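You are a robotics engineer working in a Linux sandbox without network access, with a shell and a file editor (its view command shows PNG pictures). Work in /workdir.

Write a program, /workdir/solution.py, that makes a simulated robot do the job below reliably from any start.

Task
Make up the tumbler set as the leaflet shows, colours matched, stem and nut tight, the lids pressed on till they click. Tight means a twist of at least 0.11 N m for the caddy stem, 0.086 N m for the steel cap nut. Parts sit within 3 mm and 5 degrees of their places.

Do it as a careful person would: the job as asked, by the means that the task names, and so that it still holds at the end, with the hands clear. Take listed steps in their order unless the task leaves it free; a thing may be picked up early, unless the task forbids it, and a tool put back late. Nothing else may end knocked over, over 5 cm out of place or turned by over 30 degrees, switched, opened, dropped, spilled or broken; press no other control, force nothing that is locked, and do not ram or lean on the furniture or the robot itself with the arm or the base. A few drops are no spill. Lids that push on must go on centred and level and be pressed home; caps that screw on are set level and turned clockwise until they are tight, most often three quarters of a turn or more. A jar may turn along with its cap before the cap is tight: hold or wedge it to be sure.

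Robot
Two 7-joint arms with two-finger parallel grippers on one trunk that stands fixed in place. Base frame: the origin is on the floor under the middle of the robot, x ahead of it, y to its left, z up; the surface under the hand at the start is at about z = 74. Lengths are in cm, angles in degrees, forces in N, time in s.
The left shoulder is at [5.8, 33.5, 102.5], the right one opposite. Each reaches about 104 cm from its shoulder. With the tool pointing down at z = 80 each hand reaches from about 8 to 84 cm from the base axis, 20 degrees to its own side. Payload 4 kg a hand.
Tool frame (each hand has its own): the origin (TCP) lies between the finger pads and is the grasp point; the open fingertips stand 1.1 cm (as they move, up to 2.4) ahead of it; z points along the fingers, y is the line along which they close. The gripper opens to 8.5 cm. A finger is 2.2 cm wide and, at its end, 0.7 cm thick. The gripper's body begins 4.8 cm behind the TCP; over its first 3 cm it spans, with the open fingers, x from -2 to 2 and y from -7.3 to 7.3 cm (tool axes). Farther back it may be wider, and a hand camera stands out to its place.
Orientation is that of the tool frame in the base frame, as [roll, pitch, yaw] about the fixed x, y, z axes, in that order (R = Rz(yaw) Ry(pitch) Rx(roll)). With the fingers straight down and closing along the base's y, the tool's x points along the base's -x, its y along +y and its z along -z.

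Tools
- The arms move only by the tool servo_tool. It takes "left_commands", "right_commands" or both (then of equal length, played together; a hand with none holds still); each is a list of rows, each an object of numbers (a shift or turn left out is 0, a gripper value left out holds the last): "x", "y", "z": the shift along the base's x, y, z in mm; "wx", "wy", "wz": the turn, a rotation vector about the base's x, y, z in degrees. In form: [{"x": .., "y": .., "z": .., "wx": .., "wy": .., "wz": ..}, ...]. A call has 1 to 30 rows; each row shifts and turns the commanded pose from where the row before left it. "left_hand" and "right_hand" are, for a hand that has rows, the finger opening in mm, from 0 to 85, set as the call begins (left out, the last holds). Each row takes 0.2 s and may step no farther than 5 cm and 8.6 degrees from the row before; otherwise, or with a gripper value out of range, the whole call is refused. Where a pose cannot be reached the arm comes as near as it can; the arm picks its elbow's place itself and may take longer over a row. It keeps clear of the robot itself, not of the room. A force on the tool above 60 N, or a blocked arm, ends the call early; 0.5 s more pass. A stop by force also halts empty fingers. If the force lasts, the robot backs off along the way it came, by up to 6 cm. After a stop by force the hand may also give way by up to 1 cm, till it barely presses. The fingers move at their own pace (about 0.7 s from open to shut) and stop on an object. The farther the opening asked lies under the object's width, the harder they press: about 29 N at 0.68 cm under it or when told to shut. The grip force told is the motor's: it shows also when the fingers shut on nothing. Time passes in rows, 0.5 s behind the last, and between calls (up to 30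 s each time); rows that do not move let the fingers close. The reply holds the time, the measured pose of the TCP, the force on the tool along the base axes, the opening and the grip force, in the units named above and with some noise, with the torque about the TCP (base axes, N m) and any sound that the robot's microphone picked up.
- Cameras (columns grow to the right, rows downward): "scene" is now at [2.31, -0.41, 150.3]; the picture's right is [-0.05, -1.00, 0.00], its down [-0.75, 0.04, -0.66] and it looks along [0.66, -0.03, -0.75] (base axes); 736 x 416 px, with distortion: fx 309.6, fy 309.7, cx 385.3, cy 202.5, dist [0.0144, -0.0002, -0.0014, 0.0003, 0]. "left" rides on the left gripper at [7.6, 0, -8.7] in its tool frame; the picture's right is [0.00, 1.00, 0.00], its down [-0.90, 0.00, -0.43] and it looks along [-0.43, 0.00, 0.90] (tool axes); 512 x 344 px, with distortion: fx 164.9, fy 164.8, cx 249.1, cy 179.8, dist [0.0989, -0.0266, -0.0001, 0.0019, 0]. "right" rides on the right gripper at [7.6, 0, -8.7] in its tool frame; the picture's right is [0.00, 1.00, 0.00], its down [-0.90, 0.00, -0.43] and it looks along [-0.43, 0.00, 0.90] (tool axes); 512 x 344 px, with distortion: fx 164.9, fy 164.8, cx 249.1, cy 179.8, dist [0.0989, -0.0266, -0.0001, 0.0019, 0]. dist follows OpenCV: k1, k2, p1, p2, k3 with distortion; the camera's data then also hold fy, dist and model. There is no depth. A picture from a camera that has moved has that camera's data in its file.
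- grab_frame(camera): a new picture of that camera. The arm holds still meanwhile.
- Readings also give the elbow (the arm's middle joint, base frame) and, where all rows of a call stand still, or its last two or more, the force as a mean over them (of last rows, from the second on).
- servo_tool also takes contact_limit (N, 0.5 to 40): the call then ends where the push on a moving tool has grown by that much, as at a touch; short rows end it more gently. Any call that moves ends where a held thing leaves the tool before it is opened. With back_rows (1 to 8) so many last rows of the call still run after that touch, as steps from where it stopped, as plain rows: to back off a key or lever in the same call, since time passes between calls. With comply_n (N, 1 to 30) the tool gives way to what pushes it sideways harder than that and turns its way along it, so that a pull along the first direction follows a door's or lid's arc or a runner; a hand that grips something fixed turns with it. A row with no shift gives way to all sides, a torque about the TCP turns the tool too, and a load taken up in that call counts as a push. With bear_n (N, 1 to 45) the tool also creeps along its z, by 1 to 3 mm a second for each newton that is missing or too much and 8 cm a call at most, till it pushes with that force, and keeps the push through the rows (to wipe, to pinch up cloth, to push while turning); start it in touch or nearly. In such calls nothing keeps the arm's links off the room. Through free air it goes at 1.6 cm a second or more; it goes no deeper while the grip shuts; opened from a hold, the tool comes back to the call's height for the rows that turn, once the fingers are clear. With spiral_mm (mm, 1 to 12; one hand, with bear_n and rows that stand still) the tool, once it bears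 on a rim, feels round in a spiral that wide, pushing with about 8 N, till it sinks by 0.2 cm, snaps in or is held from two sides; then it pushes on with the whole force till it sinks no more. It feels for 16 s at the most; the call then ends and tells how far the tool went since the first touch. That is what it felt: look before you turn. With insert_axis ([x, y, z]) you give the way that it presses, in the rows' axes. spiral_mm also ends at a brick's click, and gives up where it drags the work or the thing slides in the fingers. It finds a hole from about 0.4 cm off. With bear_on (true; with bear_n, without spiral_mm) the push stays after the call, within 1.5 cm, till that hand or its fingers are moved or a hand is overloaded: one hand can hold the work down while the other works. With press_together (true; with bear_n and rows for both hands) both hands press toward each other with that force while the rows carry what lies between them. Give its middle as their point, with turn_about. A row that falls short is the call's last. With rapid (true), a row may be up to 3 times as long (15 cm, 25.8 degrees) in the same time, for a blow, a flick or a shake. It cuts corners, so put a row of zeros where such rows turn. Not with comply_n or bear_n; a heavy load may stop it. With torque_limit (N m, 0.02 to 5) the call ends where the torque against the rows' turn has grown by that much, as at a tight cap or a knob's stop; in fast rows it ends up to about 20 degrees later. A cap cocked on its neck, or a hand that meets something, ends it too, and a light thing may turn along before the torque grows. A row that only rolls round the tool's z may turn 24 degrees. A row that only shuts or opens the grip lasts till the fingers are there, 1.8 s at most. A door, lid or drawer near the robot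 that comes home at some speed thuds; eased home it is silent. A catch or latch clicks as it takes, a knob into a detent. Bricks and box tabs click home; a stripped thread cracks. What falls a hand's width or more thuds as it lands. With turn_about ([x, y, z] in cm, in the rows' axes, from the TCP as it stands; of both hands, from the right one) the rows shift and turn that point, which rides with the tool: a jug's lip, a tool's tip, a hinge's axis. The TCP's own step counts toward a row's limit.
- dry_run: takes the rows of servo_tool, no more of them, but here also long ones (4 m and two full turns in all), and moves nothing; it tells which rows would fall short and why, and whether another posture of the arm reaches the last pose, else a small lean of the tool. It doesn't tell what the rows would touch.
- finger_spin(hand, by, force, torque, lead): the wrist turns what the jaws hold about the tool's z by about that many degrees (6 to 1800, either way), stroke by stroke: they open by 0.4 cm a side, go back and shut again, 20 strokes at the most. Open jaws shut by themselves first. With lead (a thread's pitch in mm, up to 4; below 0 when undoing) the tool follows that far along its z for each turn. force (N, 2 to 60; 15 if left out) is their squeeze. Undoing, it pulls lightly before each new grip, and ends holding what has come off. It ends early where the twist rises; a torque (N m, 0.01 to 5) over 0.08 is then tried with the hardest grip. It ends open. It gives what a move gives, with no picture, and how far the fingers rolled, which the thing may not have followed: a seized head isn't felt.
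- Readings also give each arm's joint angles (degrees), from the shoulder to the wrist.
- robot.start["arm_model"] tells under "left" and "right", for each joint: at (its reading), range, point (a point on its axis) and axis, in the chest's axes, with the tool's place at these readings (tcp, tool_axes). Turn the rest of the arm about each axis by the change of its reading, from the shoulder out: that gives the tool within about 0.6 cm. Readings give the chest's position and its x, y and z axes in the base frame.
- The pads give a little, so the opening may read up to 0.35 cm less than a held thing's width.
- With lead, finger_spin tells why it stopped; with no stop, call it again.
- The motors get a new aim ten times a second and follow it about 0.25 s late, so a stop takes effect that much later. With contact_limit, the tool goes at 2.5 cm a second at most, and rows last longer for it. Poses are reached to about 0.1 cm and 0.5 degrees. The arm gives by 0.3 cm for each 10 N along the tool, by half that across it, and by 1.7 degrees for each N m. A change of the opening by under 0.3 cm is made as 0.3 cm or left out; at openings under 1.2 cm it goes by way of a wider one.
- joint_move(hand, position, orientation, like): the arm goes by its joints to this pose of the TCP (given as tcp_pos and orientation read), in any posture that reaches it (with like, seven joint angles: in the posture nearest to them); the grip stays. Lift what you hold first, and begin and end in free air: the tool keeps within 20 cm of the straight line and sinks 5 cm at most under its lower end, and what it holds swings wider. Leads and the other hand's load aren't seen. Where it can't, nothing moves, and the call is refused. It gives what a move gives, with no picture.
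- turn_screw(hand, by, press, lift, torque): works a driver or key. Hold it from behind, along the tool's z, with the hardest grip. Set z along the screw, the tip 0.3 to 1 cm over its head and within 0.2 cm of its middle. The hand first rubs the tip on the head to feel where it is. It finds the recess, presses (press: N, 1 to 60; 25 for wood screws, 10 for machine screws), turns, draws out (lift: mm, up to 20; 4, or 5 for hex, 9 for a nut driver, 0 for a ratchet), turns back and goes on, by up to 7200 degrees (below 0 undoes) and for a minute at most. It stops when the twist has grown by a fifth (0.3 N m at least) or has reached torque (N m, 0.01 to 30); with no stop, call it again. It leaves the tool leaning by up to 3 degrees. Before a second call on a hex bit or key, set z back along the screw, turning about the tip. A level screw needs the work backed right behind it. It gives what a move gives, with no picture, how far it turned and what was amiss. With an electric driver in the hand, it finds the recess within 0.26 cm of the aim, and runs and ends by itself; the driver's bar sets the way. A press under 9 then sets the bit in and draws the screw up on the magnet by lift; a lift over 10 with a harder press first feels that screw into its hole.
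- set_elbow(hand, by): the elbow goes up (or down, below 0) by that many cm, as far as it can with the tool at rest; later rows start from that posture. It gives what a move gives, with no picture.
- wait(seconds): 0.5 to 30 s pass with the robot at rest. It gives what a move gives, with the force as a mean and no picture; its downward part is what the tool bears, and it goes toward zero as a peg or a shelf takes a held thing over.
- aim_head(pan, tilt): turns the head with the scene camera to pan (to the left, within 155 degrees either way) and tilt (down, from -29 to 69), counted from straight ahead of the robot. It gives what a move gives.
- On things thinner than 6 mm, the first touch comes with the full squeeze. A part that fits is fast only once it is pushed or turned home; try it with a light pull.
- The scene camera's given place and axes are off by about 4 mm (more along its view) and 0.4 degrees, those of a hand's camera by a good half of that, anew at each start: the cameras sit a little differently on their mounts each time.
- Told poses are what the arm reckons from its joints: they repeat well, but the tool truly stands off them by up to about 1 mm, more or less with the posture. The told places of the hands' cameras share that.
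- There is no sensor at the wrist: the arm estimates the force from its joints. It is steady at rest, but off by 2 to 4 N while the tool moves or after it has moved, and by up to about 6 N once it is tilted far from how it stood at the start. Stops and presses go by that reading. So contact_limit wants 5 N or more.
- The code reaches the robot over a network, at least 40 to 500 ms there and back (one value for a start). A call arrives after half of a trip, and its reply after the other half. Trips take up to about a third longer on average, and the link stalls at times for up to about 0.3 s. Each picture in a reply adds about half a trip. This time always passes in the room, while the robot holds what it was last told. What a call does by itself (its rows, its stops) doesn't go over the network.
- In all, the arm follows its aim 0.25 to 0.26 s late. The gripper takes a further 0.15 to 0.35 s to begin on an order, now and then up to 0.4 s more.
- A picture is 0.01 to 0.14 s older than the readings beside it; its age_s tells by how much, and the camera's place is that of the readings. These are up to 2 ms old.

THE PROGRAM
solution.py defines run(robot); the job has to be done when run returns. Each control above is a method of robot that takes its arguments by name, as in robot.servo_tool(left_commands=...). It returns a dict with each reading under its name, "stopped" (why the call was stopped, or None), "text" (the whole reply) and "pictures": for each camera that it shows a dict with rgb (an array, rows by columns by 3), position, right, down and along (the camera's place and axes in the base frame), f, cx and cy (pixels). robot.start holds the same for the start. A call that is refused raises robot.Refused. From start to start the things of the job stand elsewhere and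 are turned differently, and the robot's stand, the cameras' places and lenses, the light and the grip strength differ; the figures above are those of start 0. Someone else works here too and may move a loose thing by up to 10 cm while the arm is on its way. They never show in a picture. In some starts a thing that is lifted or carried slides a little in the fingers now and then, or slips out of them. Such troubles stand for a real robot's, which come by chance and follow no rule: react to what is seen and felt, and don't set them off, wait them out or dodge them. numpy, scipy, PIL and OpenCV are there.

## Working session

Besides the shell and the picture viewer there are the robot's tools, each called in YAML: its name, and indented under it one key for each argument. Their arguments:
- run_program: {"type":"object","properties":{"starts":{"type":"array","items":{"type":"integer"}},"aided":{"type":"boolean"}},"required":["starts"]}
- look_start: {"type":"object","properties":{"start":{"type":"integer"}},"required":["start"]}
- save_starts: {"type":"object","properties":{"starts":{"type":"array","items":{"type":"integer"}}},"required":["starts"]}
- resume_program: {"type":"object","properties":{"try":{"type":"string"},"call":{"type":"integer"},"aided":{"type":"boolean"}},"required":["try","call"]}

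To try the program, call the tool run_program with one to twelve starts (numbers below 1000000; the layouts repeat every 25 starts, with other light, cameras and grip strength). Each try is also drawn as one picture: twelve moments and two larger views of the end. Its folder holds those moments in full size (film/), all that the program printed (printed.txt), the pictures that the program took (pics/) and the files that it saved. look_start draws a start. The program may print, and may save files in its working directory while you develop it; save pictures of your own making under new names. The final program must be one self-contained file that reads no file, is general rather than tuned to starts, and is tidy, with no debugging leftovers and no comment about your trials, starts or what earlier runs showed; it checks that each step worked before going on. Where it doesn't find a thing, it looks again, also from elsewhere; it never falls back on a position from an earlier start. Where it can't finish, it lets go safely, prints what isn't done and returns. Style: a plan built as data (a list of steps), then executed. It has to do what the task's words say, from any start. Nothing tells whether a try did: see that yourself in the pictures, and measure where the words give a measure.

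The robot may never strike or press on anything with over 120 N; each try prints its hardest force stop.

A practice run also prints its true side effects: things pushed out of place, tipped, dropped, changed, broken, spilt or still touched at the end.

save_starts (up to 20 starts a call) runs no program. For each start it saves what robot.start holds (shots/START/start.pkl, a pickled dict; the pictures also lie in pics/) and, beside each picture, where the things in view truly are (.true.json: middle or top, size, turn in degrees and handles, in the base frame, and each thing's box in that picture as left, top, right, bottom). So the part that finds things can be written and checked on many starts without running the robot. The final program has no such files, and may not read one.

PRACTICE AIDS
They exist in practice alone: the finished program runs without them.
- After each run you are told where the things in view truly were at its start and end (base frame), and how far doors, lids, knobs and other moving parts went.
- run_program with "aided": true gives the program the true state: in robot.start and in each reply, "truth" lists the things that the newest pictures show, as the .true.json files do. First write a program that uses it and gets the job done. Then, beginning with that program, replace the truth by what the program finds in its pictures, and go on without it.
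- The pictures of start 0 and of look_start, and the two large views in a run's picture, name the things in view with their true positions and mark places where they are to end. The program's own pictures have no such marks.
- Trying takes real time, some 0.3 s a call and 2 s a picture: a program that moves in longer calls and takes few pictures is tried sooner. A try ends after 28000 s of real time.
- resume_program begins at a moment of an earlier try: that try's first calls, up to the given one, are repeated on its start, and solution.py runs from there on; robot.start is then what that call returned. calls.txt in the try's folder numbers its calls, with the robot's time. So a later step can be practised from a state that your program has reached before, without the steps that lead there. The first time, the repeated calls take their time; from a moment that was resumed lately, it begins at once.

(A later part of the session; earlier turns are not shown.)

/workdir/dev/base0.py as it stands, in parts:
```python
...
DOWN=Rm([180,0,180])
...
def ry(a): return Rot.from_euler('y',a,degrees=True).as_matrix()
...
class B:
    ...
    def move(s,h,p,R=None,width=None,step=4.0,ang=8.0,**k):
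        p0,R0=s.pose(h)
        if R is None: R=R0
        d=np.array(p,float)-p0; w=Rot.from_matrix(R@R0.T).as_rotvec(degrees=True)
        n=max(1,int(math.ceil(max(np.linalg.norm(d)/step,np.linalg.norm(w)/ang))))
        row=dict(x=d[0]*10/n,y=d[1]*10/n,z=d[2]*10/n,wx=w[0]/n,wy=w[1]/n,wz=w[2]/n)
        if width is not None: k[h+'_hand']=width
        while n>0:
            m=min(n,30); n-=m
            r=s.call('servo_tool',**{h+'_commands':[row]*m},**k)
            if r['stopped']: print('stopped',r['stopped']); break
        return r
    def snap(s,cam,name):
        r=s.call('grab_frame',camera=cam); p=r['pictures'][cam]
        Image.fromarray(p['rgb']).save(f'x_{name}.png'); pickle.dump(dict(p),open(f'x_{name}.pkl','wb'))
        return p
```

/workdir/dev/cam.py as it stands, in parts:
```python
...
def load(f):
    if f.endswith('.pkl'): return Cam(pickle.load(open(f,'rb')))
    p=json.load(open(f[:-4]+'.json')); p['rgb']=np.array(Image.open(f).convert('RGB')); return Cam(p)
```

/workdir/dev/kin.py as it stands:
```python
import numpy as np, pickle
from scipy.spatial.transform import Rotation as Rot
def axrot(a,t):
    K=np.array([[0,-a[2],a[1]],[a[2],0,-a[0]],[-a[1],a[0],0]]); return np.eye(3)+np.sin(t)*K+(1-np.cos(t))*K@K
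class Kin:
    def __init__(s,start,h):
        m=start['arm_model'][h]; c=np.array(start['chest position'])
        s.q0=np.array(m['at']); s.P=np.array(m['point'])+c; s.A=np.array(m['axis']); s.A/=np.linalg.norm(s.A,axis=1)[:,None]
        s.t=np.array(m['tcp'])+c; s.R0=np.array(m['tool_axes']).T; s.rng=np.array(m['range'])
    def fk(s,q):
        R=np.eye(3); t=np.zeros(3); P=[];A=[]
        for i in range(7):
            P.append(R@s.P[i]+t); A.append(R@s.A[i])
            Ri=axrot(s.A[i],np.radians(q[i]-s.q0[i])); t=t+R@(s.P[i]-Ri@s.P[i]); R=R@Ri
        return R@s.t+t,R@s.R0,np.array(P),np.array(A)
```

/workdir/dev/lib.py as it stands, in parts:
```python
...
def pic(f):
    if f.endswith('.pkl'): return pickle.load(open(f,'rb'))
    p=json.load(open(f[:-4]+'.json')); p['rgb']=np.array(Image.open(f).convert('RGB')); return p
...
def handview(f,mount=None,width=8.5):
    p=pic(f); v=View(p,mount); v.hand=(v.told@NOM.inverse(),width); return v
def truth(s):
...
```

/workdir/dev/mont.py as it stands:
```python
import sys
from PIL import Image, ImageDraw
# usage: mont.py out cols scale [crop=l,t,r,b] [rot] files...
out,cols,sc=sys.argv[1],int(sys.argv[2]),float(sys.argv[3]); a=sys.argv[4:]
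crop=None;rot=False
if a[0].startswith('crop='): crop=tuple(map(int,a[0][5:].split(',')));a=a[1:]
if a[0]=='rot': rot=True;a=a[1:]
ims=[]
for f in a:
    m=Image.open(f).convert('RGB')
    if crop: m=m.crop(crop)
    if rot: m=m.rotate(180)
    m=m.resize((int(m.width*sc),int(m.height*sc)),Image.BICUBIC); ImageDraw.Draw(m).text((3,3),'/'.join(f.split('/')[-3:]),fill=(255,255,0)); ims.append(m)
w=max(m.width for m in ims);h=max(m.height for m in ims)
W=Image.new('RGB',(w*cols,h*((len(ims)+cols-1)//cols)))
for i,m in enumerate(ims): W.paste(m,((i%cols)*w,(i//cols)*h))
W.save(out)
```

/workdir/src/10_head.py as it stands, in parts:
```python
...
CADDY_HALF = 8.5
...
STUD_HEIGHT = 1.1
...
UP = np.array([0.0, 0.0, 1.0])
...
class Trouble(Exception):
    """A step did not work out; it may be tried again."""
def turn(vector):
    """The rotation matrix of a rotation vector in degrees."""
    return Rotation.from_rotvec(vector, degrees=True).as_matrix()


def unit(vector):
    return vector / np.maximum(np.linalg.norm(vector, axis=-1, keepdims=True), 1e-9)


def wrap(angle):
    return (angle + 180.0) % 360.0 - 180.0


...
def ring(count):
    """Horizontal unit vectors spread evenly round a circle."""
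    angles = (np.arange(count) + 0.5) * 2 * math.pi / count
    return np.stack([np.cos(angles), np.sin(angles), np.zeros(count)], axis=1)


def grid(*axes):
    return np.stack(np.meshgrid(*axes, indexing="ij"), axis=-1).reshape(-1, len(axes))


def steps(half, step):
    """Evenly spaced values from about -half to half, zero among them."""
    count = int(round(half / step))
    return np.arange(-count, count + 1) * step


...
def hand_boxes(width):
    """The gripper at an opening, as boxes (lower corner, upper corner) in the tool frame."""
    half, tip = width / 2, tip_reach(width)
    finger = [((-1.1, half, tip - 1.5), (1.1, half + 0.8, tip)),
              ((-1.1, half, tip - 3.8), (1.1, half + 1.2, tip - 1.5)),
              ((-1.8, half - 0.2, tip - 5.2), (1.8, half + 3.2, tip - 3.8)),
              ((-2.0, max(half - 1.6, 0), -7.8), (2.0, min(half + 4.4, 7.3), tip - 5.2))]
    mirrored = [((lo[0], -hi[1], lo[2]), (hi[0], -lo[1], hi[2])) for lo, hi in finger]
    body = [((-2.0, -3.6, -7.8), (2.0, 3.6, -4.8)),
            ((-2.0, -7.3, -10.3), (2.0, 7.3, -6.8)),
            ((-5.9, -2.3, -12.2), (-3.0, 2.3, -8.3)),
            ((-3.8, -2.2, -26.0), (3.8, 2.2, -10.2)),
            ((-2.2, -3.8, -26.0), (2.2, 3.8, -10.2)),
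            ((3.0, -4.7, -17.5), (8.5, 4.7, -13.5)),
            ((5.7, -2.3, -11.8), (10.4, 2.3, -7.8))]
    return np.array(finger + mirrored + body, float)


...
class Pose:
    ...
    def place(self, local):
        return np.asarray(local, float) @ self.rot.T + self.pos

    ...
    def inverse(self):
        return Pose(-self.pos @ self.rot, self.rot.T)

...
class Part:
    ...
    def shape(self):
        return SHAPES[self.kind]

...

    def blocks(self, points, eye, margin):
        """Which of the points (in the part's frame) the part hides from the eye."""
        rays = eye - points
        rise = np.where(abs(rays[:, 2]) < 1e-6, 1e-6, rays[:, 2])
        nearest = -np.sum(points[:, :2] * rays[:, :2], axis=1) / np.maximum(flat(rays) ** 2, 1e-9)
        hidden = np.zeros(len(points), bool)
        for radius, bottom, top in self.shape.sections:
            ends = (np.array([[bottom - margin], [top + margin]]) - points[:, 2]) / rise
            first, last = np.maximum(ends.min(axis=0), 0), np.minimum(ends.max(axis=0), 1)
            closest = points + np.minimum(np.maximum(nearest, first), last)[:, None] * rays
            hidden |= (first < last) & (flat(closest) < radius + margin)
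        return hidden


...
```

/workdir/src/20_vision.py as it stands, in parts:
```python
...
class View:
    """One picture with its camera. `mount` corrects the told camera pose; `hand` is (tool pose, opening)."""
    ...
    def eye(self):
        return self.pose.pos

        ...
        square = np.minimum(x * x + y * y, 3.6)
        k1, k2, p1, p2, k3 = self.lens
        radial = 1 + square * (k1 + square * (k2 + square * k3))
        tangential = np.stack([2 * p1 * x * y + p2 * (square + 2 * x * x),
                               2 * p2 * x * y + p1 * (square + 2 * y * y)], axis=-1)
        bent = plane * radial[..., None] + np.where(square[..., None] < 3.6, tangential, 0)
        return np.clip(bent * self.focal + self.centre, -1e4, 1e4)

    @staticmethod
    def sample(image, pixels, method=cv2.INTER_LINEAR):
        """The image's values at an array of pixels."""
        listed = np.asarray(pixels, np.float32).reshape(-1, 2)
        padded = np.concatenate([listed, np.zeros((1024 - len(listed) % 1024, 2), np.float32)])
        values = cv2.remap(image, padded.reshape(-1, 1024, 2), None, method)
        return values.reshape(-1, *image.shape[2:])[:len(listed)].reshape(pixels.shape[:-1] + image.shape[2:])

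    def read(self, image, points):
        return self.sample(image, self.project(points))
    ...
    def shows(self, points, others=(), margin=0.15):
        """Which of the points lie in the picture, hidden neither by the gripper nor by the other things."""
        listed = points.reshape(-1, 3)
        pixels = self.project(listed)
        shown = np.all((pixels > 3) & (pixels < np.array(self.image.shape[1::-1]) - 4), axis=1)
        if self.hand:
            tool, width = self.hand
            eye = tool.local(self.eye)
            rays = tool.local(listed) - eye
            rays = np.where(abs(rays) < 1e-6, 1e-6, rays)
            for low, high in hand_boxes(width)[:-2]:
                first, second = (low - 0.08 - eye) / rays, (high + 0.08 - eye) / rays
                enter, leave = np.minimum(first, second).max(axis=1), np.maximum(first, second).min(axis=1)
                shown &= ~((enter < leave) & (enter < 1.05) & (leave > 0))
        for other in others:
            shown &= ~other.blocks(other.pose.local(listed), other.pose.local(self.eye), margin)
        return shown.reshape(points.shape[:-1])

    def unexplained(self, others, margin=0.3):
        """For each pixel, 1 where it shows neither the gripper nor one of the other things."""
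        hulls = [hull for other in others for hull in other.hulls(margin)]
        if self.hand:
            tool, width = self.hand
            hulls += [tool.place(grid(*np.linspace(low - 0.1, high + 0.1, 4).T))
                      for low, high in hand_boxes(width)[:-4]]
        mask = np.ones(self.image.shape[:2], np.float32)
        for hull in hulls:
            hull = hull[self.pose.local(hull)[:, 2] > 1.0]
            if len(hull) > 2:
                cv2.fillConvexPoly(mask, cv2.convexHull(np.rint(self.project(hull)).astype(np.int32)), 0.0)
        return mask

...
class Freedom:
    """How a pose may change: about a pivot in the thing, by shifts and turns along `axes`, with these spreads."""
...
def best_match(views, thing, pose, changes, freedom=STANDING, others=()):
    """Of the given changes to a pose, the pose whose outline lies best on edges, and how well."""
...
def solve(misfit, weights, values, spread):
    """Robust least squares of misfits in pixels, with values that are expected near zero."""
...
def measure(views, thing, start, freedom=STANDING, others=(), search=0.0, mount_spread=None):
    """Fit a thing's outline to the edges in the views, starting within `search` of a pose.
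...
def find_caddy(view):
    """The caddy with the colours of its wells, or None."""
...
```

View /tmp/a.png

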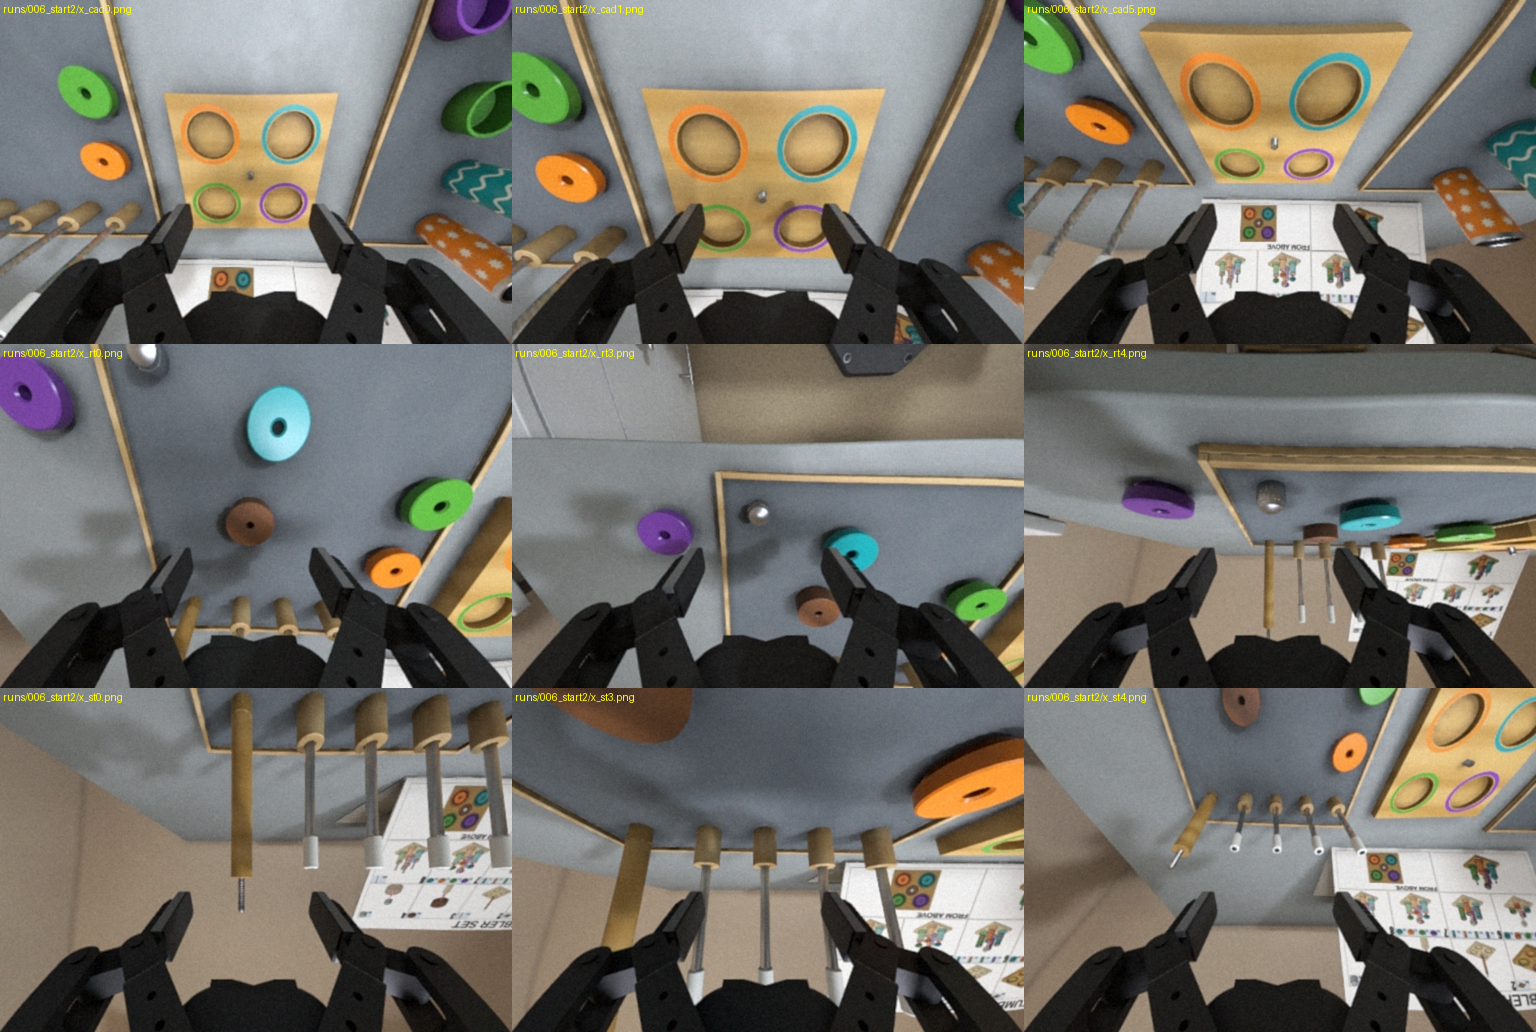

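```bash
cd /workdir && python dev/mont.py /tmp/a.png 2 1.5 rot runs/004_start0/x_leaf0.png runs/004_start0/x_leaf1.png runs/004_start0/x_leaf2.png runs/004_start0/x_leaf3.png
```

```text
(no output)
```

View /tmp/a.png

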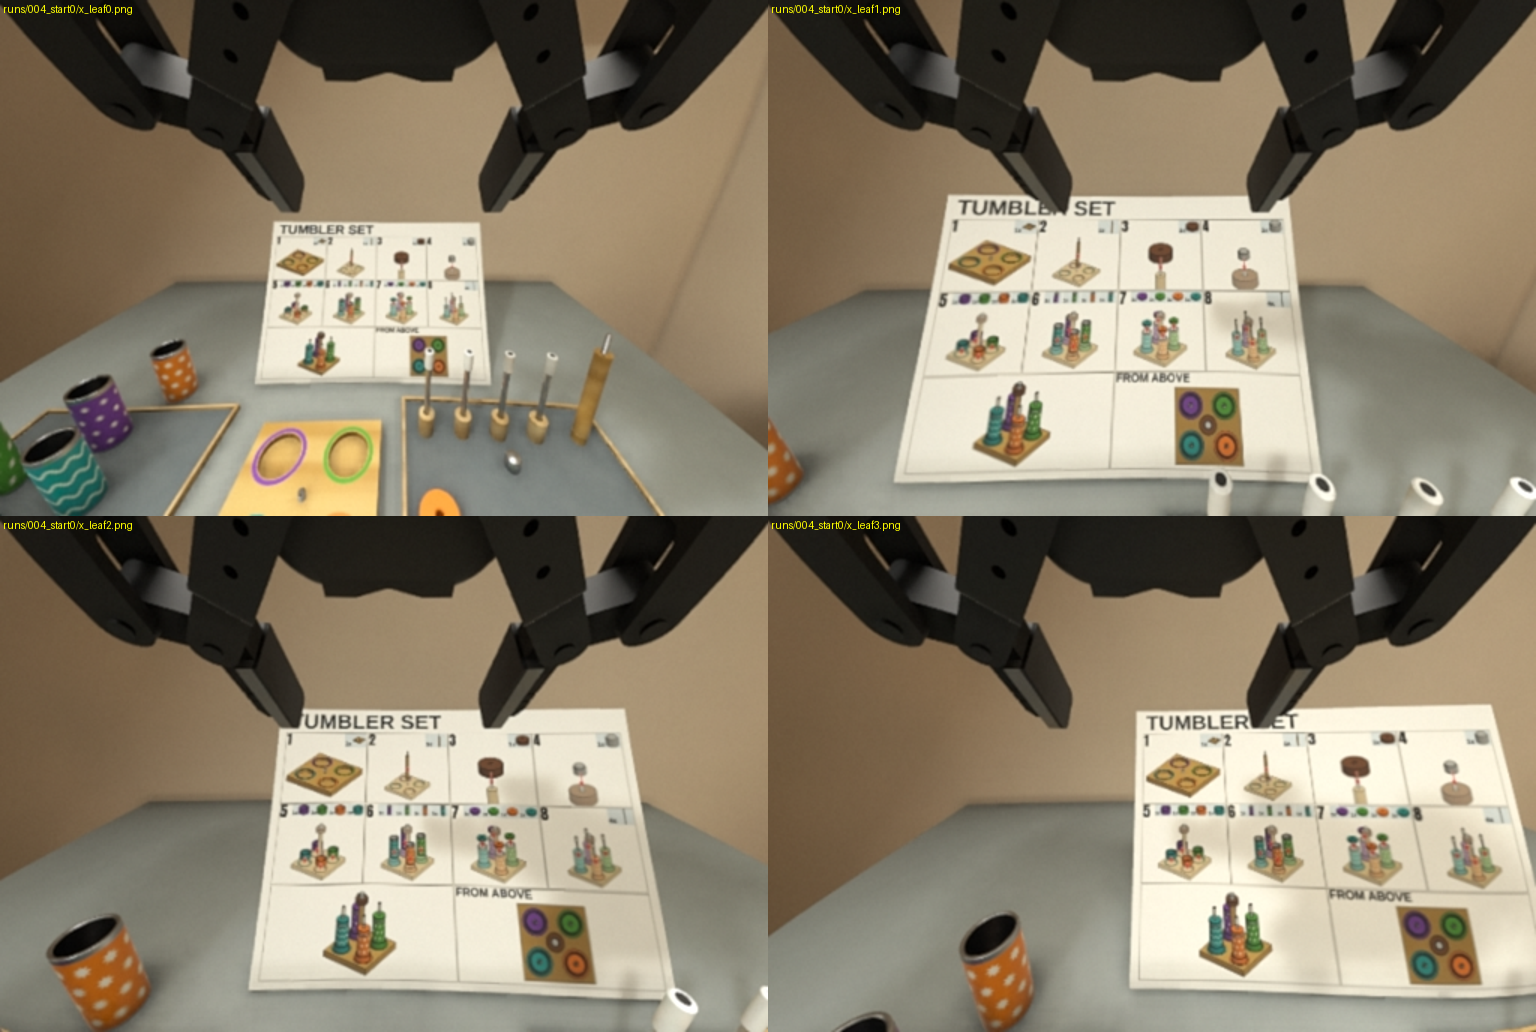

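```bash
cd /workdir && head -40 runs/006_start2/printed.txt; python - <<'E'
import pickle,numpy as np
s=pickle.load(open('shots/0/start.pkl','rb'))
print(s.keys()); 
for h in ('left','right'): print(s['arm_model'][h])
import sys; sys.path.insert(0,'dev')
from lib import *
for k in range(25):
    T=truth(k); c=T['caddy'][0]; print(k,c[[0,1,3]], round(min(np.hypot(c[0]-5.8,c[1]-33.5),np.hypot(c[0]-5.8,c[1]+33.5)),1), end=' | ')
E
```

```text
arrive 4.7 [59.93, -10.13, 95.09] [-180.0, 0.1, 179.9] [1.2, 51.6, -53.6, 61.1, 39.4, 83.8, 133.6] [-1.1, 0.8, 1.0]
zero 6.5 [59.95, -10.0, 94.97] [-180.0, 0.0, 179.9] [1.3, 51.7, -53.5, 61.1, 39.4, 83.7, 133.5] [-1.0, -0.2, 1.0]
zero 7.5 [59.96, -10.01, 94.98] [-180.0, 0.1, 179.9] [1.3, 51.7, -53.5, 61.1, 39.4, 83.7, 133.5] [-1.1, -0.2, 1.0]
zero 8.5 [59.96, -10.01, 94.98] [-180.0, 0.0, 179.9] [1.3, 51.7, -53.5, 61.1, 39.4, 83.7, 133.5] [-1.0, -0.2, 1.2]
+.05x 9.5 [60.0, -10.01, 94.97] [-180.0, 0.0, 179.9] [1.4, 51.8, -53.5, 60.9, 39.5, 83.8, 133.6] [-1.0, -0.2, 0.7]
+.05x 10.5 [60.0, -10.02, 94.98] [-180.0, 0.0, 179.9] [1.4, 51.8, -53.5, 60.9, 39.5, 83.8, 133.6] [-1.1, 0.0, 0.6]
+.05x 11.5 [60.13, -10.0, 94.97] [-180.0, 0.0, 179.9] [1.4, 51.9, -53.4, 60.6, 39.5, 83.9, 133.7] [-1.3, 0.3, 0.7]
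-.03y 12.5 [60.13, -10.01, 94.98] [-180.0, 0.0, 179.9] [1.4, 51.9, -53.4, 60.6, 39.5, 83.9, 133.7] [-1.4, 0.1, 0.5]
-.03y 13.5 [60.13, -10.01, 94.98] [-180.0, 0.0, 179.9] [1.4, 51.9, -53.4, 60.6, 39.5, 83.9, 133.7] [-1.3, 0.2, 0.6]
-.03y 14.5 [60.11, -10.14, 94.98] [-180.0, 0.0, 179.9] [1.3, 51.8, -53.5, 60.8, 39.5, 83.8, 133.8] [-1.0, 0.6, 0.2]
wait 16.3 [60.11, -10.13, 94.98] [-180.0, 0.0, 179.9] [1.3, 51.9, -53.5, 60.7, 39.5, 83.8, 133.8] [-1.2, 0.4, 0.1]
again 17.3 [60.0, -10.01, 94.98] [-180.0, 0.1, 179.9] [1.4, 51.8, -53.5, 60.9, 39.5, 83.8, 133.6] [-0.2, 0.1, -0.4]
again 18.3 [60.01, -10.03, 94.97] [-180.0, 0.0, 179.9] [1.4, 51.8, -53.5, 60.9, 39.5, 83.8, 133.6] [0.1, 0.0, -0.4]
again 19.2 [60.05, -9.91, 95.08] [-180.0, 0.1, -179.6] [1.5, 51.8, -53.5, 60.6, 39.5, 84.0, 134.1] [-0.4, -0.5, -0.3]
 22.2 [66.94, -5.02, 85.96] [180.0, -0.2, 179.9] [11.6, 66.6, -48.2, 41.0, 43.3, 84.4, 138.9] [-0.5, 0.5, -0.7]
 25.3 [66.98, -4.96, 81.0] [-179.9, 0.2, -180.0] [10.7, 69.6, -48.5, 45.0, 45.9, 78.8, 136.6] [0.8, -0.1, 0.6]
 29.6 [66.11, -5.08, 85.98] [-179.9, -0.2, -135.2] [7.2, 73.6, -76.3, 44.0, 69.0, 92.8, 175.2] [-0.6, 0.1, 0.5]
 32.6 [66.03, -5.09, 86.02] [-179.9, -0.2, -133.2] [6.7, 78.2, -90.0, 44.2, 81.8, 98.6, 175.2] [-0.5, 0.5, -0.1]
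 37.6 [66.06, -4.95, 86.01] [-180.0, 10.3, 134.9] [8.6, 74.7, -81.3, 50.9, 82.7, 95.4, 76.9] [-0.8, 0.4, -0.1]
 41.7 [66.02, -4.99, 85.98] [179.9, 29.9, 179.9] [-2.6, 71.9, -81.1, 85.8, 101.2, 79.0, 94.5] [0.5, 1.6, 0.5]
 44.9 [67.94, -5.03, 80.96] [-179.9, 44.9, -179.8] [-1.3, 76.5, -71.3, 96.5, 124.3, 76.7, 75.4] [1.2, 2.6, 1.9]
 51.9 [61.96, -35.91, 81.07] [179.9, 0.1, -179.7] [-35.0, 79.7, -89.2, 78.3, 79.8, 91.2, 136.9] [-0.1, 0.1, -0.6]
 56.8 [62.98, -36.06, 79.92] [179.7, 49.8, 179.9] [-50.8, 87.5, -79.0, 126.4, 145.4, 72.4, 91.1] [1.4, 2.6, 1.9]
 60.1 [55.07, -34.03, 80.09] [179.7, 50.2, 179.4] [-48.3, 89.0, -77.9, 141.4, 149.0, 87.7, 80.9] [1.4, 2.1, 0.1]
 64.2 [51.97, -41.99, 79.97] [-179.9, 0.3, -180.0] [-50.5, 71.9, -81.7, 99.5, 73.4, 79.2, 133.9] [0.7, 1.3, 0.4]
 68.6 [51.09, -42.03, 79.96] [-179.9, 49.7, -179.6] [-69.2, 99.2, -86.4, 145.0, 146.3, 82.6, 103.8] [0.9, 3.2, 2.1]
 73.7 [69.97, -41.96, 91.95] [179.8, 60.2, 179.7] [-57.2, 90.1, -97.6, 117.3, 140.7, 68.5, 111.8] [0.1, 3.6, 0.9]
 77.1 [70.02, -42.03, 82.0] [179.8, 50.1, 179.7] [-55.3, 94.6, -91.1, 111.9, 137.9, 66.9, 114.9] [0.4, 3.3, 1.5]
 81.3 [69.95, -32.08, 89.94] [-180.0, 59.8, -180.0] [-42.9, 91.2, -95.0, 119.5, 146.9, 81.0, 101.1] [1.1, 2.8, 1.3]
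 85.0 [70.01, -31.9, 82.09] [179.9, 50.1, 179.9] [-41.5, 94.6, -91.2, 113.8, 141.9, 78.4, 103.9] [0.7, 3.4, -0.1]
 89.6 [70.04, -32.07, 98.93] [179.9, 20.1, -179.8] [-29.3, 72.5, -108.0, 72.1, 92.6, 97.7, 136.1] [0.4, 0.7, -0.2]
 92.8 [73.01, -41.96, 98.96] [-179.6, 10.1, -179.9] [-26.6, 71.7, -105.4, 44.6, 91.5, 104.2, 160.4] [0.4, 0.9, -0.2]
 96.8 [73.01, -32.01, 96.13] [179.8, 9.7, 180.0] [-20.0, 73.6, -103.5, 50.1, 90.7, 102.4, 148.6] [0.9, -1.0, -1.1]
 104.2 [50.85, 18.77, 110.94] [-169.5, 51.9, 111.2] [-18.0, 95.3, -169.7, 94.0, 82.6, 117.4, 175.2] [-1.9, 1.6, -1.6]
 107.6 [52.08, -3.97, 101.92] [-179.9, 0.1, 179.9] [2.7, 57.0, -86.8, 63.1, 59.0, 101.9, 111.8] [1.4, -0.8, 0.6]
 112.7 [51.94, -3.95, 102.0] [-179.9, 0.1, 179.9] [2.7, 56.9, -86.9, 63.3, 58.8, 101.9, 111.6] [1.6, -0.2, 0.2]
 118.4 [51.75, -3.89, 101.94] [-179.8, 0.1, -108.8] [5.4, 69.4, -111.3, 64.1, 79.3, 117.3, 175.3] [1.1, -1.2, 0.6]
 122.7 [51.75, -3.89, 101.93] [-179.8, 0.1, -108.8] [5.3, 69.4, -111.3, 64.1, 79.3, 117.3, 175.3] [1.2, -1.3, 0.6]
 127.1 [51.67, -3.92, 101.92] [-179.8, 0.1, -108.3] [5.2, 69.3, -111.3, 64.4, 79.2, 117.3, 175.6] [1.0, -1.0, 0.1]
 136.5 [55.96, 28.45, 89.95] [-179.8, 0.0, 179.9] [-31.9, 67.7, -91.0, 86.3, 67.7, 92.2, 125.0] [0.4, 0.4, 0.5]
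dict_keys(['stopped', 'text', 'clock', 'left_tcp_pos', 'left_orientation', 'left_force', 'left_wrist_torque', 'left_width', 'left_grasp_force', 'left_joint angles', 'left_elbow', 'right_tcp_pos', 'right_orientation', 'right_force', 'right_wrist_torque', 'right_width', 'right_grasp_force', 'right_joint angles', 'right_elbow', 'chest position', 'chest axes', 'head pan, tilt', 'pictures', 'arm_model'])
{'at': [-16.93, 19.55, -35.67, 88.32, 11.64, 75.9, 160.03], 'range': [[-175.0, 175.0], [-126.0, 126.0], [-175.0, 175.0], [2.0, 145.0], [-175.0, 175.0], [-117.0, 117.0], [-175.0, 175.0]], 'point': [[6.0, 33.0, -12.84], [5.84, 33.51, 0.0], [12.39, 36.17, 19.83], [18.94, 37.63, 39.77], [37.75, 30.11, 34.81], [47.4, 26.58, 32.23], [47.39, 26.57, 15.48]], 'axis': [[0.0, 0.0, -1.0], [-0.2912, 0.9567, 0.0], [0.3201, 0.0974, 0.9424], [0.2891, 0.9372, -0.1951], [0.9112, -0.3319, -0.2441], [0.3423, 0.9396, 0.0005], [-0.0003, 0.0006, -1.0]], 'slides': [False, False, False, False, False, False, False], 'tcp': [47.38, 26.58, 1.28], 'tool_axes': [[-1.0, 0.0008, 0.0003], [0.0008, 1.0, 0.0006], [-0.0003, 0.0006, -1.0]]}
{'at': [3.2, 34.4, -37.64, 72.6, 20.52, 79.67, 140.49], 'range': [[-175.0, 175.0], [-126.0, 126.0], [-175.0, 175.0], [2.0, 145.0], [-175.0, 175.0], [-117.0, 117.0], [-175.0, 175.0]], 'point': [[6.0, -33.0, -12.84], [6.03, -33.54, 0.0], [17.93, -33.51, 17.36], [29.45, -32.36, 34.94], [44.91, -18.82, 31.4], [52.94, -12.18, 29.49], [52.91, -12.17, 12.75]], 'axis': [[0.0, 0.0, 1.0], [-0.0559, 0.9984, 0.0], [-0.5641, -0.0316, -0.8251], [-0.5474, 0.7625, 0.3451], [-0.7586, -0.6261, 0.1802], [-0.6365, 0.7713, 0.0003], [0.0008, 0.0003, 1.0]], 'slides': [False, False, False, False, False, False, False], 'tcp': [52.9, -12.17, -1.46], 'tool_axes': [[-1.0, -0.0005, 0.0008], [-0.0005, 1.0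, -0.0003], [-0.0008, -0.0003, -1.0]]}
0 [ 67.6   5.  -90. ] 68.1 | 1 [ 66.6  -0.9 -91. ] 69.0 | 2 [ 67.6  -5.  -90. ] 68.1 | 3 [ 67.1  -0.7 -87. ] 69.5 | 4 [ 67.6   0.  -90. ] 70.3 | 5 [ 66.3  -1.7 -95. ] 68.3 | 6 [ 66.1  -2.2 -96. ] 67.9 | 7 [ 65.2 -11.9 -92. ] 63.2 | 8 [  64.1   -6.8 -103. ] 64.1 | 9 [ 67.   -1.5 -88. ] 69.1 | 10 [ 66.1  -1.1 -93. ] 68.5 | 11 [ 67.6   0.  -90. ] 70.3 | 12 [ 65.8  -0.6 -87. ] 68.4 | 13 [ 67.6   0.  -90. ] 70.3 | 14 [ 67.6 -10.  -90. ] 66.1 | 15 [ 64.7   2.2 -88. ] 66.7 | 16 [ 67.6  -5.  -90. ] 68.1 | 17 [ 65.5  -8.4 -85. ] 64.8 | 18 [ 66.6  -1.7 -96. ] 68.6 | 19 [ 64.5  -0.2 -90. ] 67.5 | 20 [ 67.1  -6.6 -90. ] 66.9 | 21 [ 67.6   5.  -90. ] 68.1 | 22 [ 67.6 -10.  -90. ] 66.1 | 23 [  64.4   -1.7 -102. ] 66.7 | 24 [ 66.4  -1.3 -85. ] 68.6 | 
```

```bash
cd /workdir && cat > /tmp/ik.py <<'E'
import sys; sys.path.insert(0,'dev')
from kin import *
from base0 import *
s=pickle.load(open('shots/2/start.pkl','rb'))
K=Kin(s,'right'); q=np.array(s['right_joint angles'],float); print(q)
def go(q,p,R):
    p0,R0,_,_=K.fk(q); w=Rot.from_matrix(R@R0.T).as_rotvec()
    for t in np.linspace(0,1,40):
        pt=p0+(p-p0)*t; Rt=Rot.from_rotvec(w*t).as_matrix()@R0
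        for _ in range(3):
            a,b,P,A=K.fk(q); J=np.r_[np.cross(A,a-P).T/100,A.T]
            e=np.r_[(pt-a)/100,Rot.from_matrix(Rt@b.T).as_rotvec()]
            q=q+np.degrees(np.linalg.pinv(J)@e)
    return q
def swivel(q):
    a,b,P,A=K.fk(q); S=np.array([6,-33.5,102.5]); W=a-31*b[:,2]; E=P[3]; n=(W-S)/np.linalg.norm(W-S); u=np.array([0,0,1.])-n*n[2]; u/=np.linalg.norm(u); v=np.cross(n,u)
    return round(np.degrees(np.arctan2((E-S)@v,(E-S)@u))),round(np.linalg.norm(W-S),1)
obs=[([60,-10,95],DOWN,[1.3,51.7,-53.5,61.1,39.4,83.7,133.5]),([67,-5,86],DOWN,[11.6,66.6,-48.2,41.0,43.3,84.4,138.9]),([67,-5,81],DOWN,[10.7,69.6,-48.5,45.0,45.9,78.8,136.6])]
print(swivel(q))
for p,R,o in obs:
    q2=go(q,np.array(p,float),R); print(q2.round(1),swivel(q2),o,swivel(np.array(o))); q=np.array(o)
q=np.array([8.6,74.7,-81.3,50.9,82.7,95.4,76.9]);print(swivel(q))
for p,R,o in [([66,-5,86],ry(-30)@DOWN,[-2.6,71.9,-81.1,85.8,101.2,79.0,94.5]),([68,-5,81],ry(-45)@DOWN,[-1.3,76.5,-71.3,96.5,124.3,76.7,75.4])]:
    q2=go(q,np.array(p,float),R); print(q2.round(1),swivel(q2),o,swivel(np.array(o))); q=np.array(o)
q=np.array([-35.0,79.7,-89.2,78.3,79.8,91.2,136.9]);print(swivel(q))
for p,R,o in [([63,-36,80],ry(-50)@DOWN,[-50.8,87.5,-79.0,126.4,145.4,72.4,91.1]),([55,-34,80],ry(-50)@DOWN,[-48.3,89.0,-77.9,141.4,149.0,87.7,80.9]),([52,-42,80],DOWN,[-50.5,71.9,-81.7,99.5,73.4,79.2,133.9])]:
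    q2=go(q,np.array(p,float),R); print(q2.round(1),swivel(q2),o,swivel(np.array(o))); q=np.array(o)
E
python /tmp/ik.py; python - <<'E'
import pickle
s=pickle.load(open('/workdir/runs/006_start2/g2.pkl','rb')); print(s['text'])
E
```

```text
[-30.4  21.5 -72.1  86.7  20.5  86.6 138.2]
(28, np.float64(53.5))
[  1.2  52.  -54.2  60.9  40.   84.1 133.4] (44, np.float64(63.4)) [1.3, 51.7, -53.5, 61.1, 39.4, 83.7, 133.5] (43, np.float64(63.3))
[ 11.5  66.6 -48.9  41.2  44.   84.3 138.6] (46, np.float64(68.9)) [11.6, 66.6, -48.2, 41.0, 43.3, 84.4, 138.9] (46, np.float64(68.9))
[ 10.8  69.4 -47.3  44.9  44.6  78.6 137.2] (45, np.float64(68.0)) [10.7, 69.6, -48.5, 45.0, 45.9, 78.8, 136.6] (46, np.float64(68.0))
(77, np.float64(66.4))
[ -2.5  71.2 -80.   86.  100.5  78.1  94.3] (72, np.float64(53.8)) [-2.6, 71.9, -81.1, 85.8, 101.2, 79.0, 94.5] (73, np.float64(53.9))
[ -1.3  76.8 -71.7  96.4 124.7  77.2  75.4] (68, np.float64(49.2)) [-1.3, 76.5, -71.3, 96.5, 124.3, 76.7, 75.4] (68, np.float64(49.1))
(84, np.float64(56.8))
[-51.   90.9 -82.1 126.6 145.6  75.5  94.6] (86, np.float64(33.4)) [-50.8, 87.5, -79.0, 126.4, 145.4, 72.4, 91.1] (81, np.float64(33.6))
[-48.4  89.  -77.8 141.4 148.9  87.3  81.3] (82, np.float64(25.4)) [-48.3, 89.0, -77.9, 141.4, 149.0, 87.7, 80.9] (82, np.float64(25.4))
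[-50.7  75.6 -86.2  99.1  76.3  84.1 132.8] (78, np.float64(47.5)) [-50.5, 71.9, -81.7, 99.5, 73.4, 79.2, 133.9] (73, np.float64(47.4))
clock: 118.4
left_tcp_pos: [50.81, 18.81, 110.97]
left_orientation: [-169.6, 51.8, 111.1]
left_force: [-2.4, 1.3, -1.2]
left_mean force: [-2.29, 1.31, -1.18]
left_wrist_torque: [-0.45, -0.38, 0.15]
left_width: 8.53
left_grasp_force: 0.0
left_joint angles: [-18.1, 95.2, -169.6, 94.0, 82.5, 117.4, 175.2]
left_elbow: [45.29, 47.69, 98.8]
right_tcp_pos: [51.75, -3.89, 101.94]
right_orientation: [-179.8, 0.1, -108.8]
right_force: [1.1, -1.2, 0.6]
right_mean force: [1.17, -1.16, 0.59]
right_wrist_torque: [0.15, 0.2, 0.05]
right_width: 8.53
right_grasp_force: 0.1
right_joint angles: [5.4, 69.4, -111.3, 64.1, 79.3, 117.3, 175.3]
right_elbow: [45.09, -30.7, 117.91]
chest position: [0.01, 0.0, 102.49]
chest axes: [[1.0, 0.0, 0.0], [0.0, 1.0, 0.0], [0.0, 0.0, 1.0]]
head pan, tilt: [-5.9, 48.2]
```

```bash
cd /workdir
cat > src/30_arm.py <<'E'

# ----------------------------------------------------------------------------------------------
# The arms
# ----------------------------------------------------------------------------------------------

UPPER_ARM, FOREARM, WRIST_TO_TCP = 42.08, 31.43, 31.0
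LONGEST_REACH = 72.6
WIDEST_WRIST_BEND = 110.0
USUAL_SWIVEL = 30.0
OPEN = 8.5


@dataclass
class Stance:
    """A tool pose with level jaws: the camera lies toward `azimuth`, and the hand leans that way by `lean`."""
    pos: np.ndarray
    azimuth: float
    lean: float

    @classmethod
    def of(cls, pose):
        return cls(pose.pos, math.degrees(math.atan2(pose.rot[0, 1], -pose.rot[1, 1])),
                   math.degrees(math.atan2(-pose.rot[2, 0], -pose.rot[2, 2])))

    @classmethod
    def aimed(cls, point, ahead, azimuth, lean):
        """The stance that has a point on its axis, so far ahead of the TCP."""
        return cls(point - ahead * cls(point, azimuth, lean).pose.axis, azimuth, lean)

    @property
    def pose(self):
        azimuth, lean = math.radians(self.azimuth), math.radians(self.lean)
        out = np.array([math.cos(azimuth), math.sin(azimuth), 0.0])
        return Pose(self.pos, np.array([out * math.cos(lean) - UP * math.sin(lean), [out[1], -out[0], 0.0],
                                        -out * math.sin(lean) - UP * math.cos(lean)]).T)

    def shifted(self, by):
        return replace(self, pos=self.pos + by)

    def raised(self, by):
        return self.shifted(UP * by)

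    def line_to(self, other, stride):
        """Stances along the straight way to another, no more than `stride` and 8 degrees apart."""
        shift, swing, tip = other.pos - self.pos, other.azimuth - self.azimuth, other.lean - self.lean
        count = max(1, math.ceil(max(np.linalg.norm(shift) / stride, math.hypot(swing, tip) / min(8.0, 4 * stride))))
        return [Stance(self.pos + share * shift, self.azimuth + share * swing, self.lean + share * tip)
                for share in np.arange(1, count + 1) / count]


def path_through(corners, stride):
    return [stance for first, second in zip(corners, corners[1:]) for stance in first.line_to(second, stride)]


class Chain:
    """The kinematics of one arm."""

    def __init__(self, start, side):
        model, chest = start["arm_model"][side], np.array(start["chest position"], float)
        self.rest, self.limits = np.array(model["at"], float), np.array(model["range"], float)
        self.points, self.axes = np.array(model["point"]) + chest, unit(np.array(model["axis"], float))
        self.tool = Pose(np.array(model["tcp"]) + chest, np.array(model["tool_axes"], float).T)
        self.shoulder = self.points[1]
        self.outward = 1.0 if side == "left" else -1.0

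    def forward(self, joints):
        """The tool's pose at these joint angles, and how it moves with each of them."""
        link, points, axes = Pose(np.zeros(3)), [], []
        for point, axis, rot in zip(self.points, self.axes, turn(self.axes * (joints - self.rest)[:, None])):
            points.append(link.place(point))
            axes.append(link.rot @ axis)
            link = link @ Pose(point - rot @ point, rot)
        tool = link @ self.tool
        return tool, np.vstack([np.cross(axes, tool.pos - np.array(points)).T / 100, np.transpose(axes)])

    def follow(self, joints, stances):
        """The joint angles after the stances, moving the joints as little as can be; None where a limit is met."""
        lowest, highest = np.minimum(self.limits[:, 0] + 4, joints), np.maximum(self.limits[:, 1] - 4, joints)
        for stance in stances:
            goal = stance.pose
            for _ in range(2):
                tool, rates = self.forward(joints)
                miss = np.r_[(goal.pos - tool.pos) / 100, Rotation.from_matrix(goal.rot @ tool.rot.T).as_rotvec()]
                change = np.degrees(rates.T @ np.linalg.solve(rates @ rates.T + 1e-6 * np.eye(6), miss))
                joints = joints + change
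                if abs(change).max() > 20:
                    return None
            if np.any(joints < lowest - 0.5) or np.any(joints > highest + 0.5):
                return None
        return joints

    def elbow(self, pose, swivel):
        """Where the elbow is at a tool pose, when it is swung outward by `swivel`, and where the wrist is."""
        wrist = pose.pos - WRIST_TO_TCP * pose.axis
        span, line = np.linalg.norm(wrist - self.shoulder), unit(wrist - self.shoulder)
        along = (span ** 2 + UPPER_ARM ** 2 - FOREARM ** 2) / (2 * span)
        across = turn(-line * self.outward * swivel) @ unit(UP - line * line[2])
        return self.shoulder + along * line + math.sqrt(max(UPPER_ARM ** 2 - along ** 2, 0)) * across, wrist

    def ease(self, stance):
        """How far a stance lies within the arm's reach and the wrist's range, in cm; below zero it is out."""
        pose = stance.pose
        elbow, wrist = self.elbow(pose, USUAL_SWIVEL)
        bend = math.degrees(math.acos(np.clip(unit(wrist - elbow) @ pose.axis, -1, 1)))
        span = np.linalg.norm(wrist - self.shoulder)
        return min(LONGEST_REACH - span, span - 32, (WIDEST_WRIST_BEND - bend) / 2, (bend - 22) / 2)


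class Link:
    """The robot's controls, with its newest readings."""

    def __init__(self, robot):
        self.robot, self.readings = robot, dict(robot.start)

    def call(self, control, **arguments):
        try:
            reply = getattr(self.robot, control)(**arguments)
        except self.robot.Refused as refusal:
            raise Trouble(f"{control} was refused: {refusal}") from None
        self.readings.update(reply)
        return reply

    def picture(self, camera):
        return self.call("grab_frame", camera=camera)["pictures"][camera]


class Arm:
    """One arm with its gripper and camera. `load` is the part it holds, `hold` that part's pose in the tool frame."""

    def __init__(self, link, side):
        self.link, self.side = link, side
        self.chain = Chain(link.robot.start, side)
        self.aim = self.pose
        self.seat = self.pose.inverse() @ View(link.robot.start["pictures"][side]).told
        self.mount = self.balance = self.load = self.hold = None

    def read(self, name):
        return np.array(self.link.readings[f"{self.side}_{name}"], float)

    @property
    def pose(self):
        return Pose(self.read("tcp_pos"), Rotation.from_euler("xyz", self.read("orientation"), degrees=True).as_matrix())

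    @property
    def stance(self):
        return Stance.of(self.pose)

    @property
    def width(self):
        return float(self.read("width"))

    def near_turn(self, stance):
        """The stance, with its azimuth counted the short way round from the present one."""
        now = Stance.of(self.aim).azimuth
        return replace(stance, azimuth=now + wrap(stance.azimuth - now))

    def play(self, stances, **options):
        """Send the tool through the stances, one row each; returns the last reply."""
        for first in range(0, len(stances), 30):
            rows = []
            for stance in stances[first:first + 30]:
                goal = stance.pose
                twist = Rotation.from_matrix(goal.rot @ self.aim.rot.T).as_rotvec(degrees=True)
                values = np.round(np.r_[10 * (goal.pos - self.aim.pos), twist], 4)
                rows.append(dict(zip(("x", "y", "z", "wx", "wy", "wz"), values.tolist())))
                self.aim = goal
            reply = self.link.call("servo_tool", **{f"{self.side}_commands": rows}, **options)
            if reply["stopped"] or "bear_n" in options or np.linalg.norm(self.pose.pos - self.aim.pos) > 1.5:
                self.aim = self.pose
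                break
        return reply

    def glide(self, goal, stride=2.0, **options):
        """Move straight to a stance."""
        return self.play(Stance.of(self.aim).line_to(self.near_turn(goal), stride), **options)

    def stay(self, rows, **options):
        """Rows that stand still."""
        reply = self.link.call("servo_tool", **{f"{self.side}_commands": [{"x": 0.0}] * rows}, **options)
        if reply["stopped"] or "bear_n" in options:
            self.aim = self.pose
        return reply

    def settle(self, goal, within=0.06):
        """Come to rest on a stance in free air, as exactly as the joints allow."""
        goal = self.near_turn(goal)
        for _ in range(3):
            self.play(Stance.of(self.aim).line_to(goal, 1.5) + [goal] * 3)
            if np.linalg.norm(self.pose.pos - goal.pos) < within:
                return
            self.aim = self.pose
        if np.linalg.norm(self.pose.pos - goal.pos) > 0.5:
            raise Trouble(f"the {self.side} hand does not get to its place")

    def jaws(self, width):
        """Set the opening and wait for the fingers."""
        return self.stay(1, **{f"{self.side}_hand": float(np.clip(10 * width, 0, 85))})

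    def tidy_elbow(self, swivel=USUAL_SWIVEL):
        rise = self.chain.elbow(self.pose, swivel)[0][2] - self.read("elbow")[2]
        if abs(rise) > 2.0:
            self.link.call("set_elbow", hand=self.side, by=float(rise))
            self.aim = self.pose

    def look(self):
        view = View(self.link.picture(self.side), self.mount, balance=self.balance)
        view.hand = (view.told @ self.seat.inverse(), self.width)
        return view
E
python - <<'E'
import re
p='/workdir/src/10_head.py'; s=open(p).read()
s=s.replace('''    def blocks(self, points, eye, margin):
        """Which of the points (in the part's frame) the part hides from the eye."""''','''    def skin(self):
        """Points spread over the part's surface."""
        return self.pose.place(np.concatenate([
            ring(max(3, int(radius * 8))) * radius + UP * z for radius, bottom, top in self.shape.sections
            for z in np.linspace(bottom, top, int((top - bottom) / 0.9) + 2)] + [[UP * self.shape.height]]))

    def blocks(self, points, eye, margin):
        """Which of the points (in the part's frame) the part hides from the eye."""''')
s=s.replace('''    @staticmethod
    def blocks(points, eye, margin):''','''    def skin(self):
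        sides = steps(CADDY_HALF, 0.85)
        return self.pose.place(np.concatenate([grid(sides, sides, [0]), [UP * STUD_HEIGHT]]))

    @staticmethod
    def blocks(points, eye, margin):''')
s=s.replace("((-3.8, -2.2, -26.0), (3.8, 2.2, -10.2)),","((-3.8, -2.2, -22.0), (3.8, 2.2, -10.2)),")
s=s.replace("((-2.2, -3.8, -26.0), (2.2, 3.8, -10.2)),","((-2.2, -3.8, -22.0), (2.2, 3.8, -10.2)),\n            ((-4.8, -6.0, -36.0), (4.8, 6.0, -21.0)),")
open(p,'w').write(s)
p='/workdir/src/20_vision.py'; s=open(p).read()
s=s.replace("hand_boxes(width)[:-2]","hand_boxes(width)[:-3]").replace("hand_boxes(width)[:-4]","hand_boxes(width)[:-5]")
open(p,'w').write(s)
E
cat > /tmp/t.py <<'E'
import sys; sys.path.insert(0,'dev')
from lib import *
s=pickle.load(open('shots/2/start.pkl','rb'))
for side in ('left','right'):
    C=Chain(s,side); q=np.array(s[side+'_joint angles']); t,_=C.forward(q); print(t.pos,s[side+'_tcp_pos'],Stance.of(t),s[side+'_elbow'],[C.elbow(t,a)[0] for a in (0,30,60)],C.shoulder)
t0=time.time(); print(C.follow(q,Stance.of(t).line_to(Stance(np.array([60,-10,95.]),Stance.of(t).azimuth,0),3)),time.time()-t0)
# calibration test with new code
v=View(pic('runs/005_start2/x_scene.pkl')); cad=find_caddy(v)
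views=[handview(f'runs/006_start2/x_cad{i}.pkl') for i in range(7)]
t0=time.time()
near=steps(1.8,0.15)
p=best_match(views[:1],cad,cad.pose,grid(near,near,[0],[0],[0],steps(2,1)))[0]
for sel in ([0,1,2,3,4,5,6],[0,2,4,6],[1,2,4,5]):
    vs=[views[i] for i in sel]
    f=measure(vs,cad,p,Freedom((2,2,.2,.2,.2,10)),mount_spread=(.3,.3,.3,.4,.4,.4))
    m=vs[0].told.inverse()@vs[0].pose
    print(f.pose.pos,f.pose.yaw,f.pose.tilt,f.support,m.pos,Rotation.from_matrix(m.rot).as_rotvec(degrees=True),time.time()-t0)
E
python /tmp/t.py
```

```text
[ 43.09  15.93 107.67] [43.11, 15.93, 107.71] Stance(pos=array([ 43.09,  15.93, 107.67]), azimuth=179.8982588404927, lean=-0.10735663863071095) [17.5, 33.69, 143.01] [array([ 15.07,  29.24, 143.36]), array([ 22.15,  39.19, 140.94]), array([ 31.18,  44.65, 134.33])] [  6.01  33.54 102.49]
[ 41.37 -20.02 109.28] [41.34, -20.04, 109.25] Stance(pos=array([ 41.37, -20.02, 109.28]), azimuth=179.9178781705418, lean=0.05526830632296942) [18.31, -41.4, 141.89] [array([ 12.15, -31.04, 144.01]), array([ 18.68, -41.73, 141.67]), array([ 27.81, -47.92, 135.27])] [  5.74 -33.46 102.49]
[  1.2   52.03 -54.21  60.85  40.    84.08 133.3 ] 0.0035643577575683594
[67.56 -4.99 76.16] 0.3883902059291079 0.13279407643507796 0.9931558935361217 [-0.23  0.19  0.03] [-0.03  0.54 -0.43] 0.23398590087890625
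[67.57 -5.01 76.15] 0.3299080717509092 0.07777656531132136 0.9882659713168188 [-0.25  0.17  0.04] [-0.11  0.55 -0.33] 0.30258679389953613
[67.57 -5.01 76.17] 0.3607457112788639 0.10832929826234053 1.0 [-0.21  0.23  0.02] [ 0.04  0.47 -0.44] 0.37012553215026855
```

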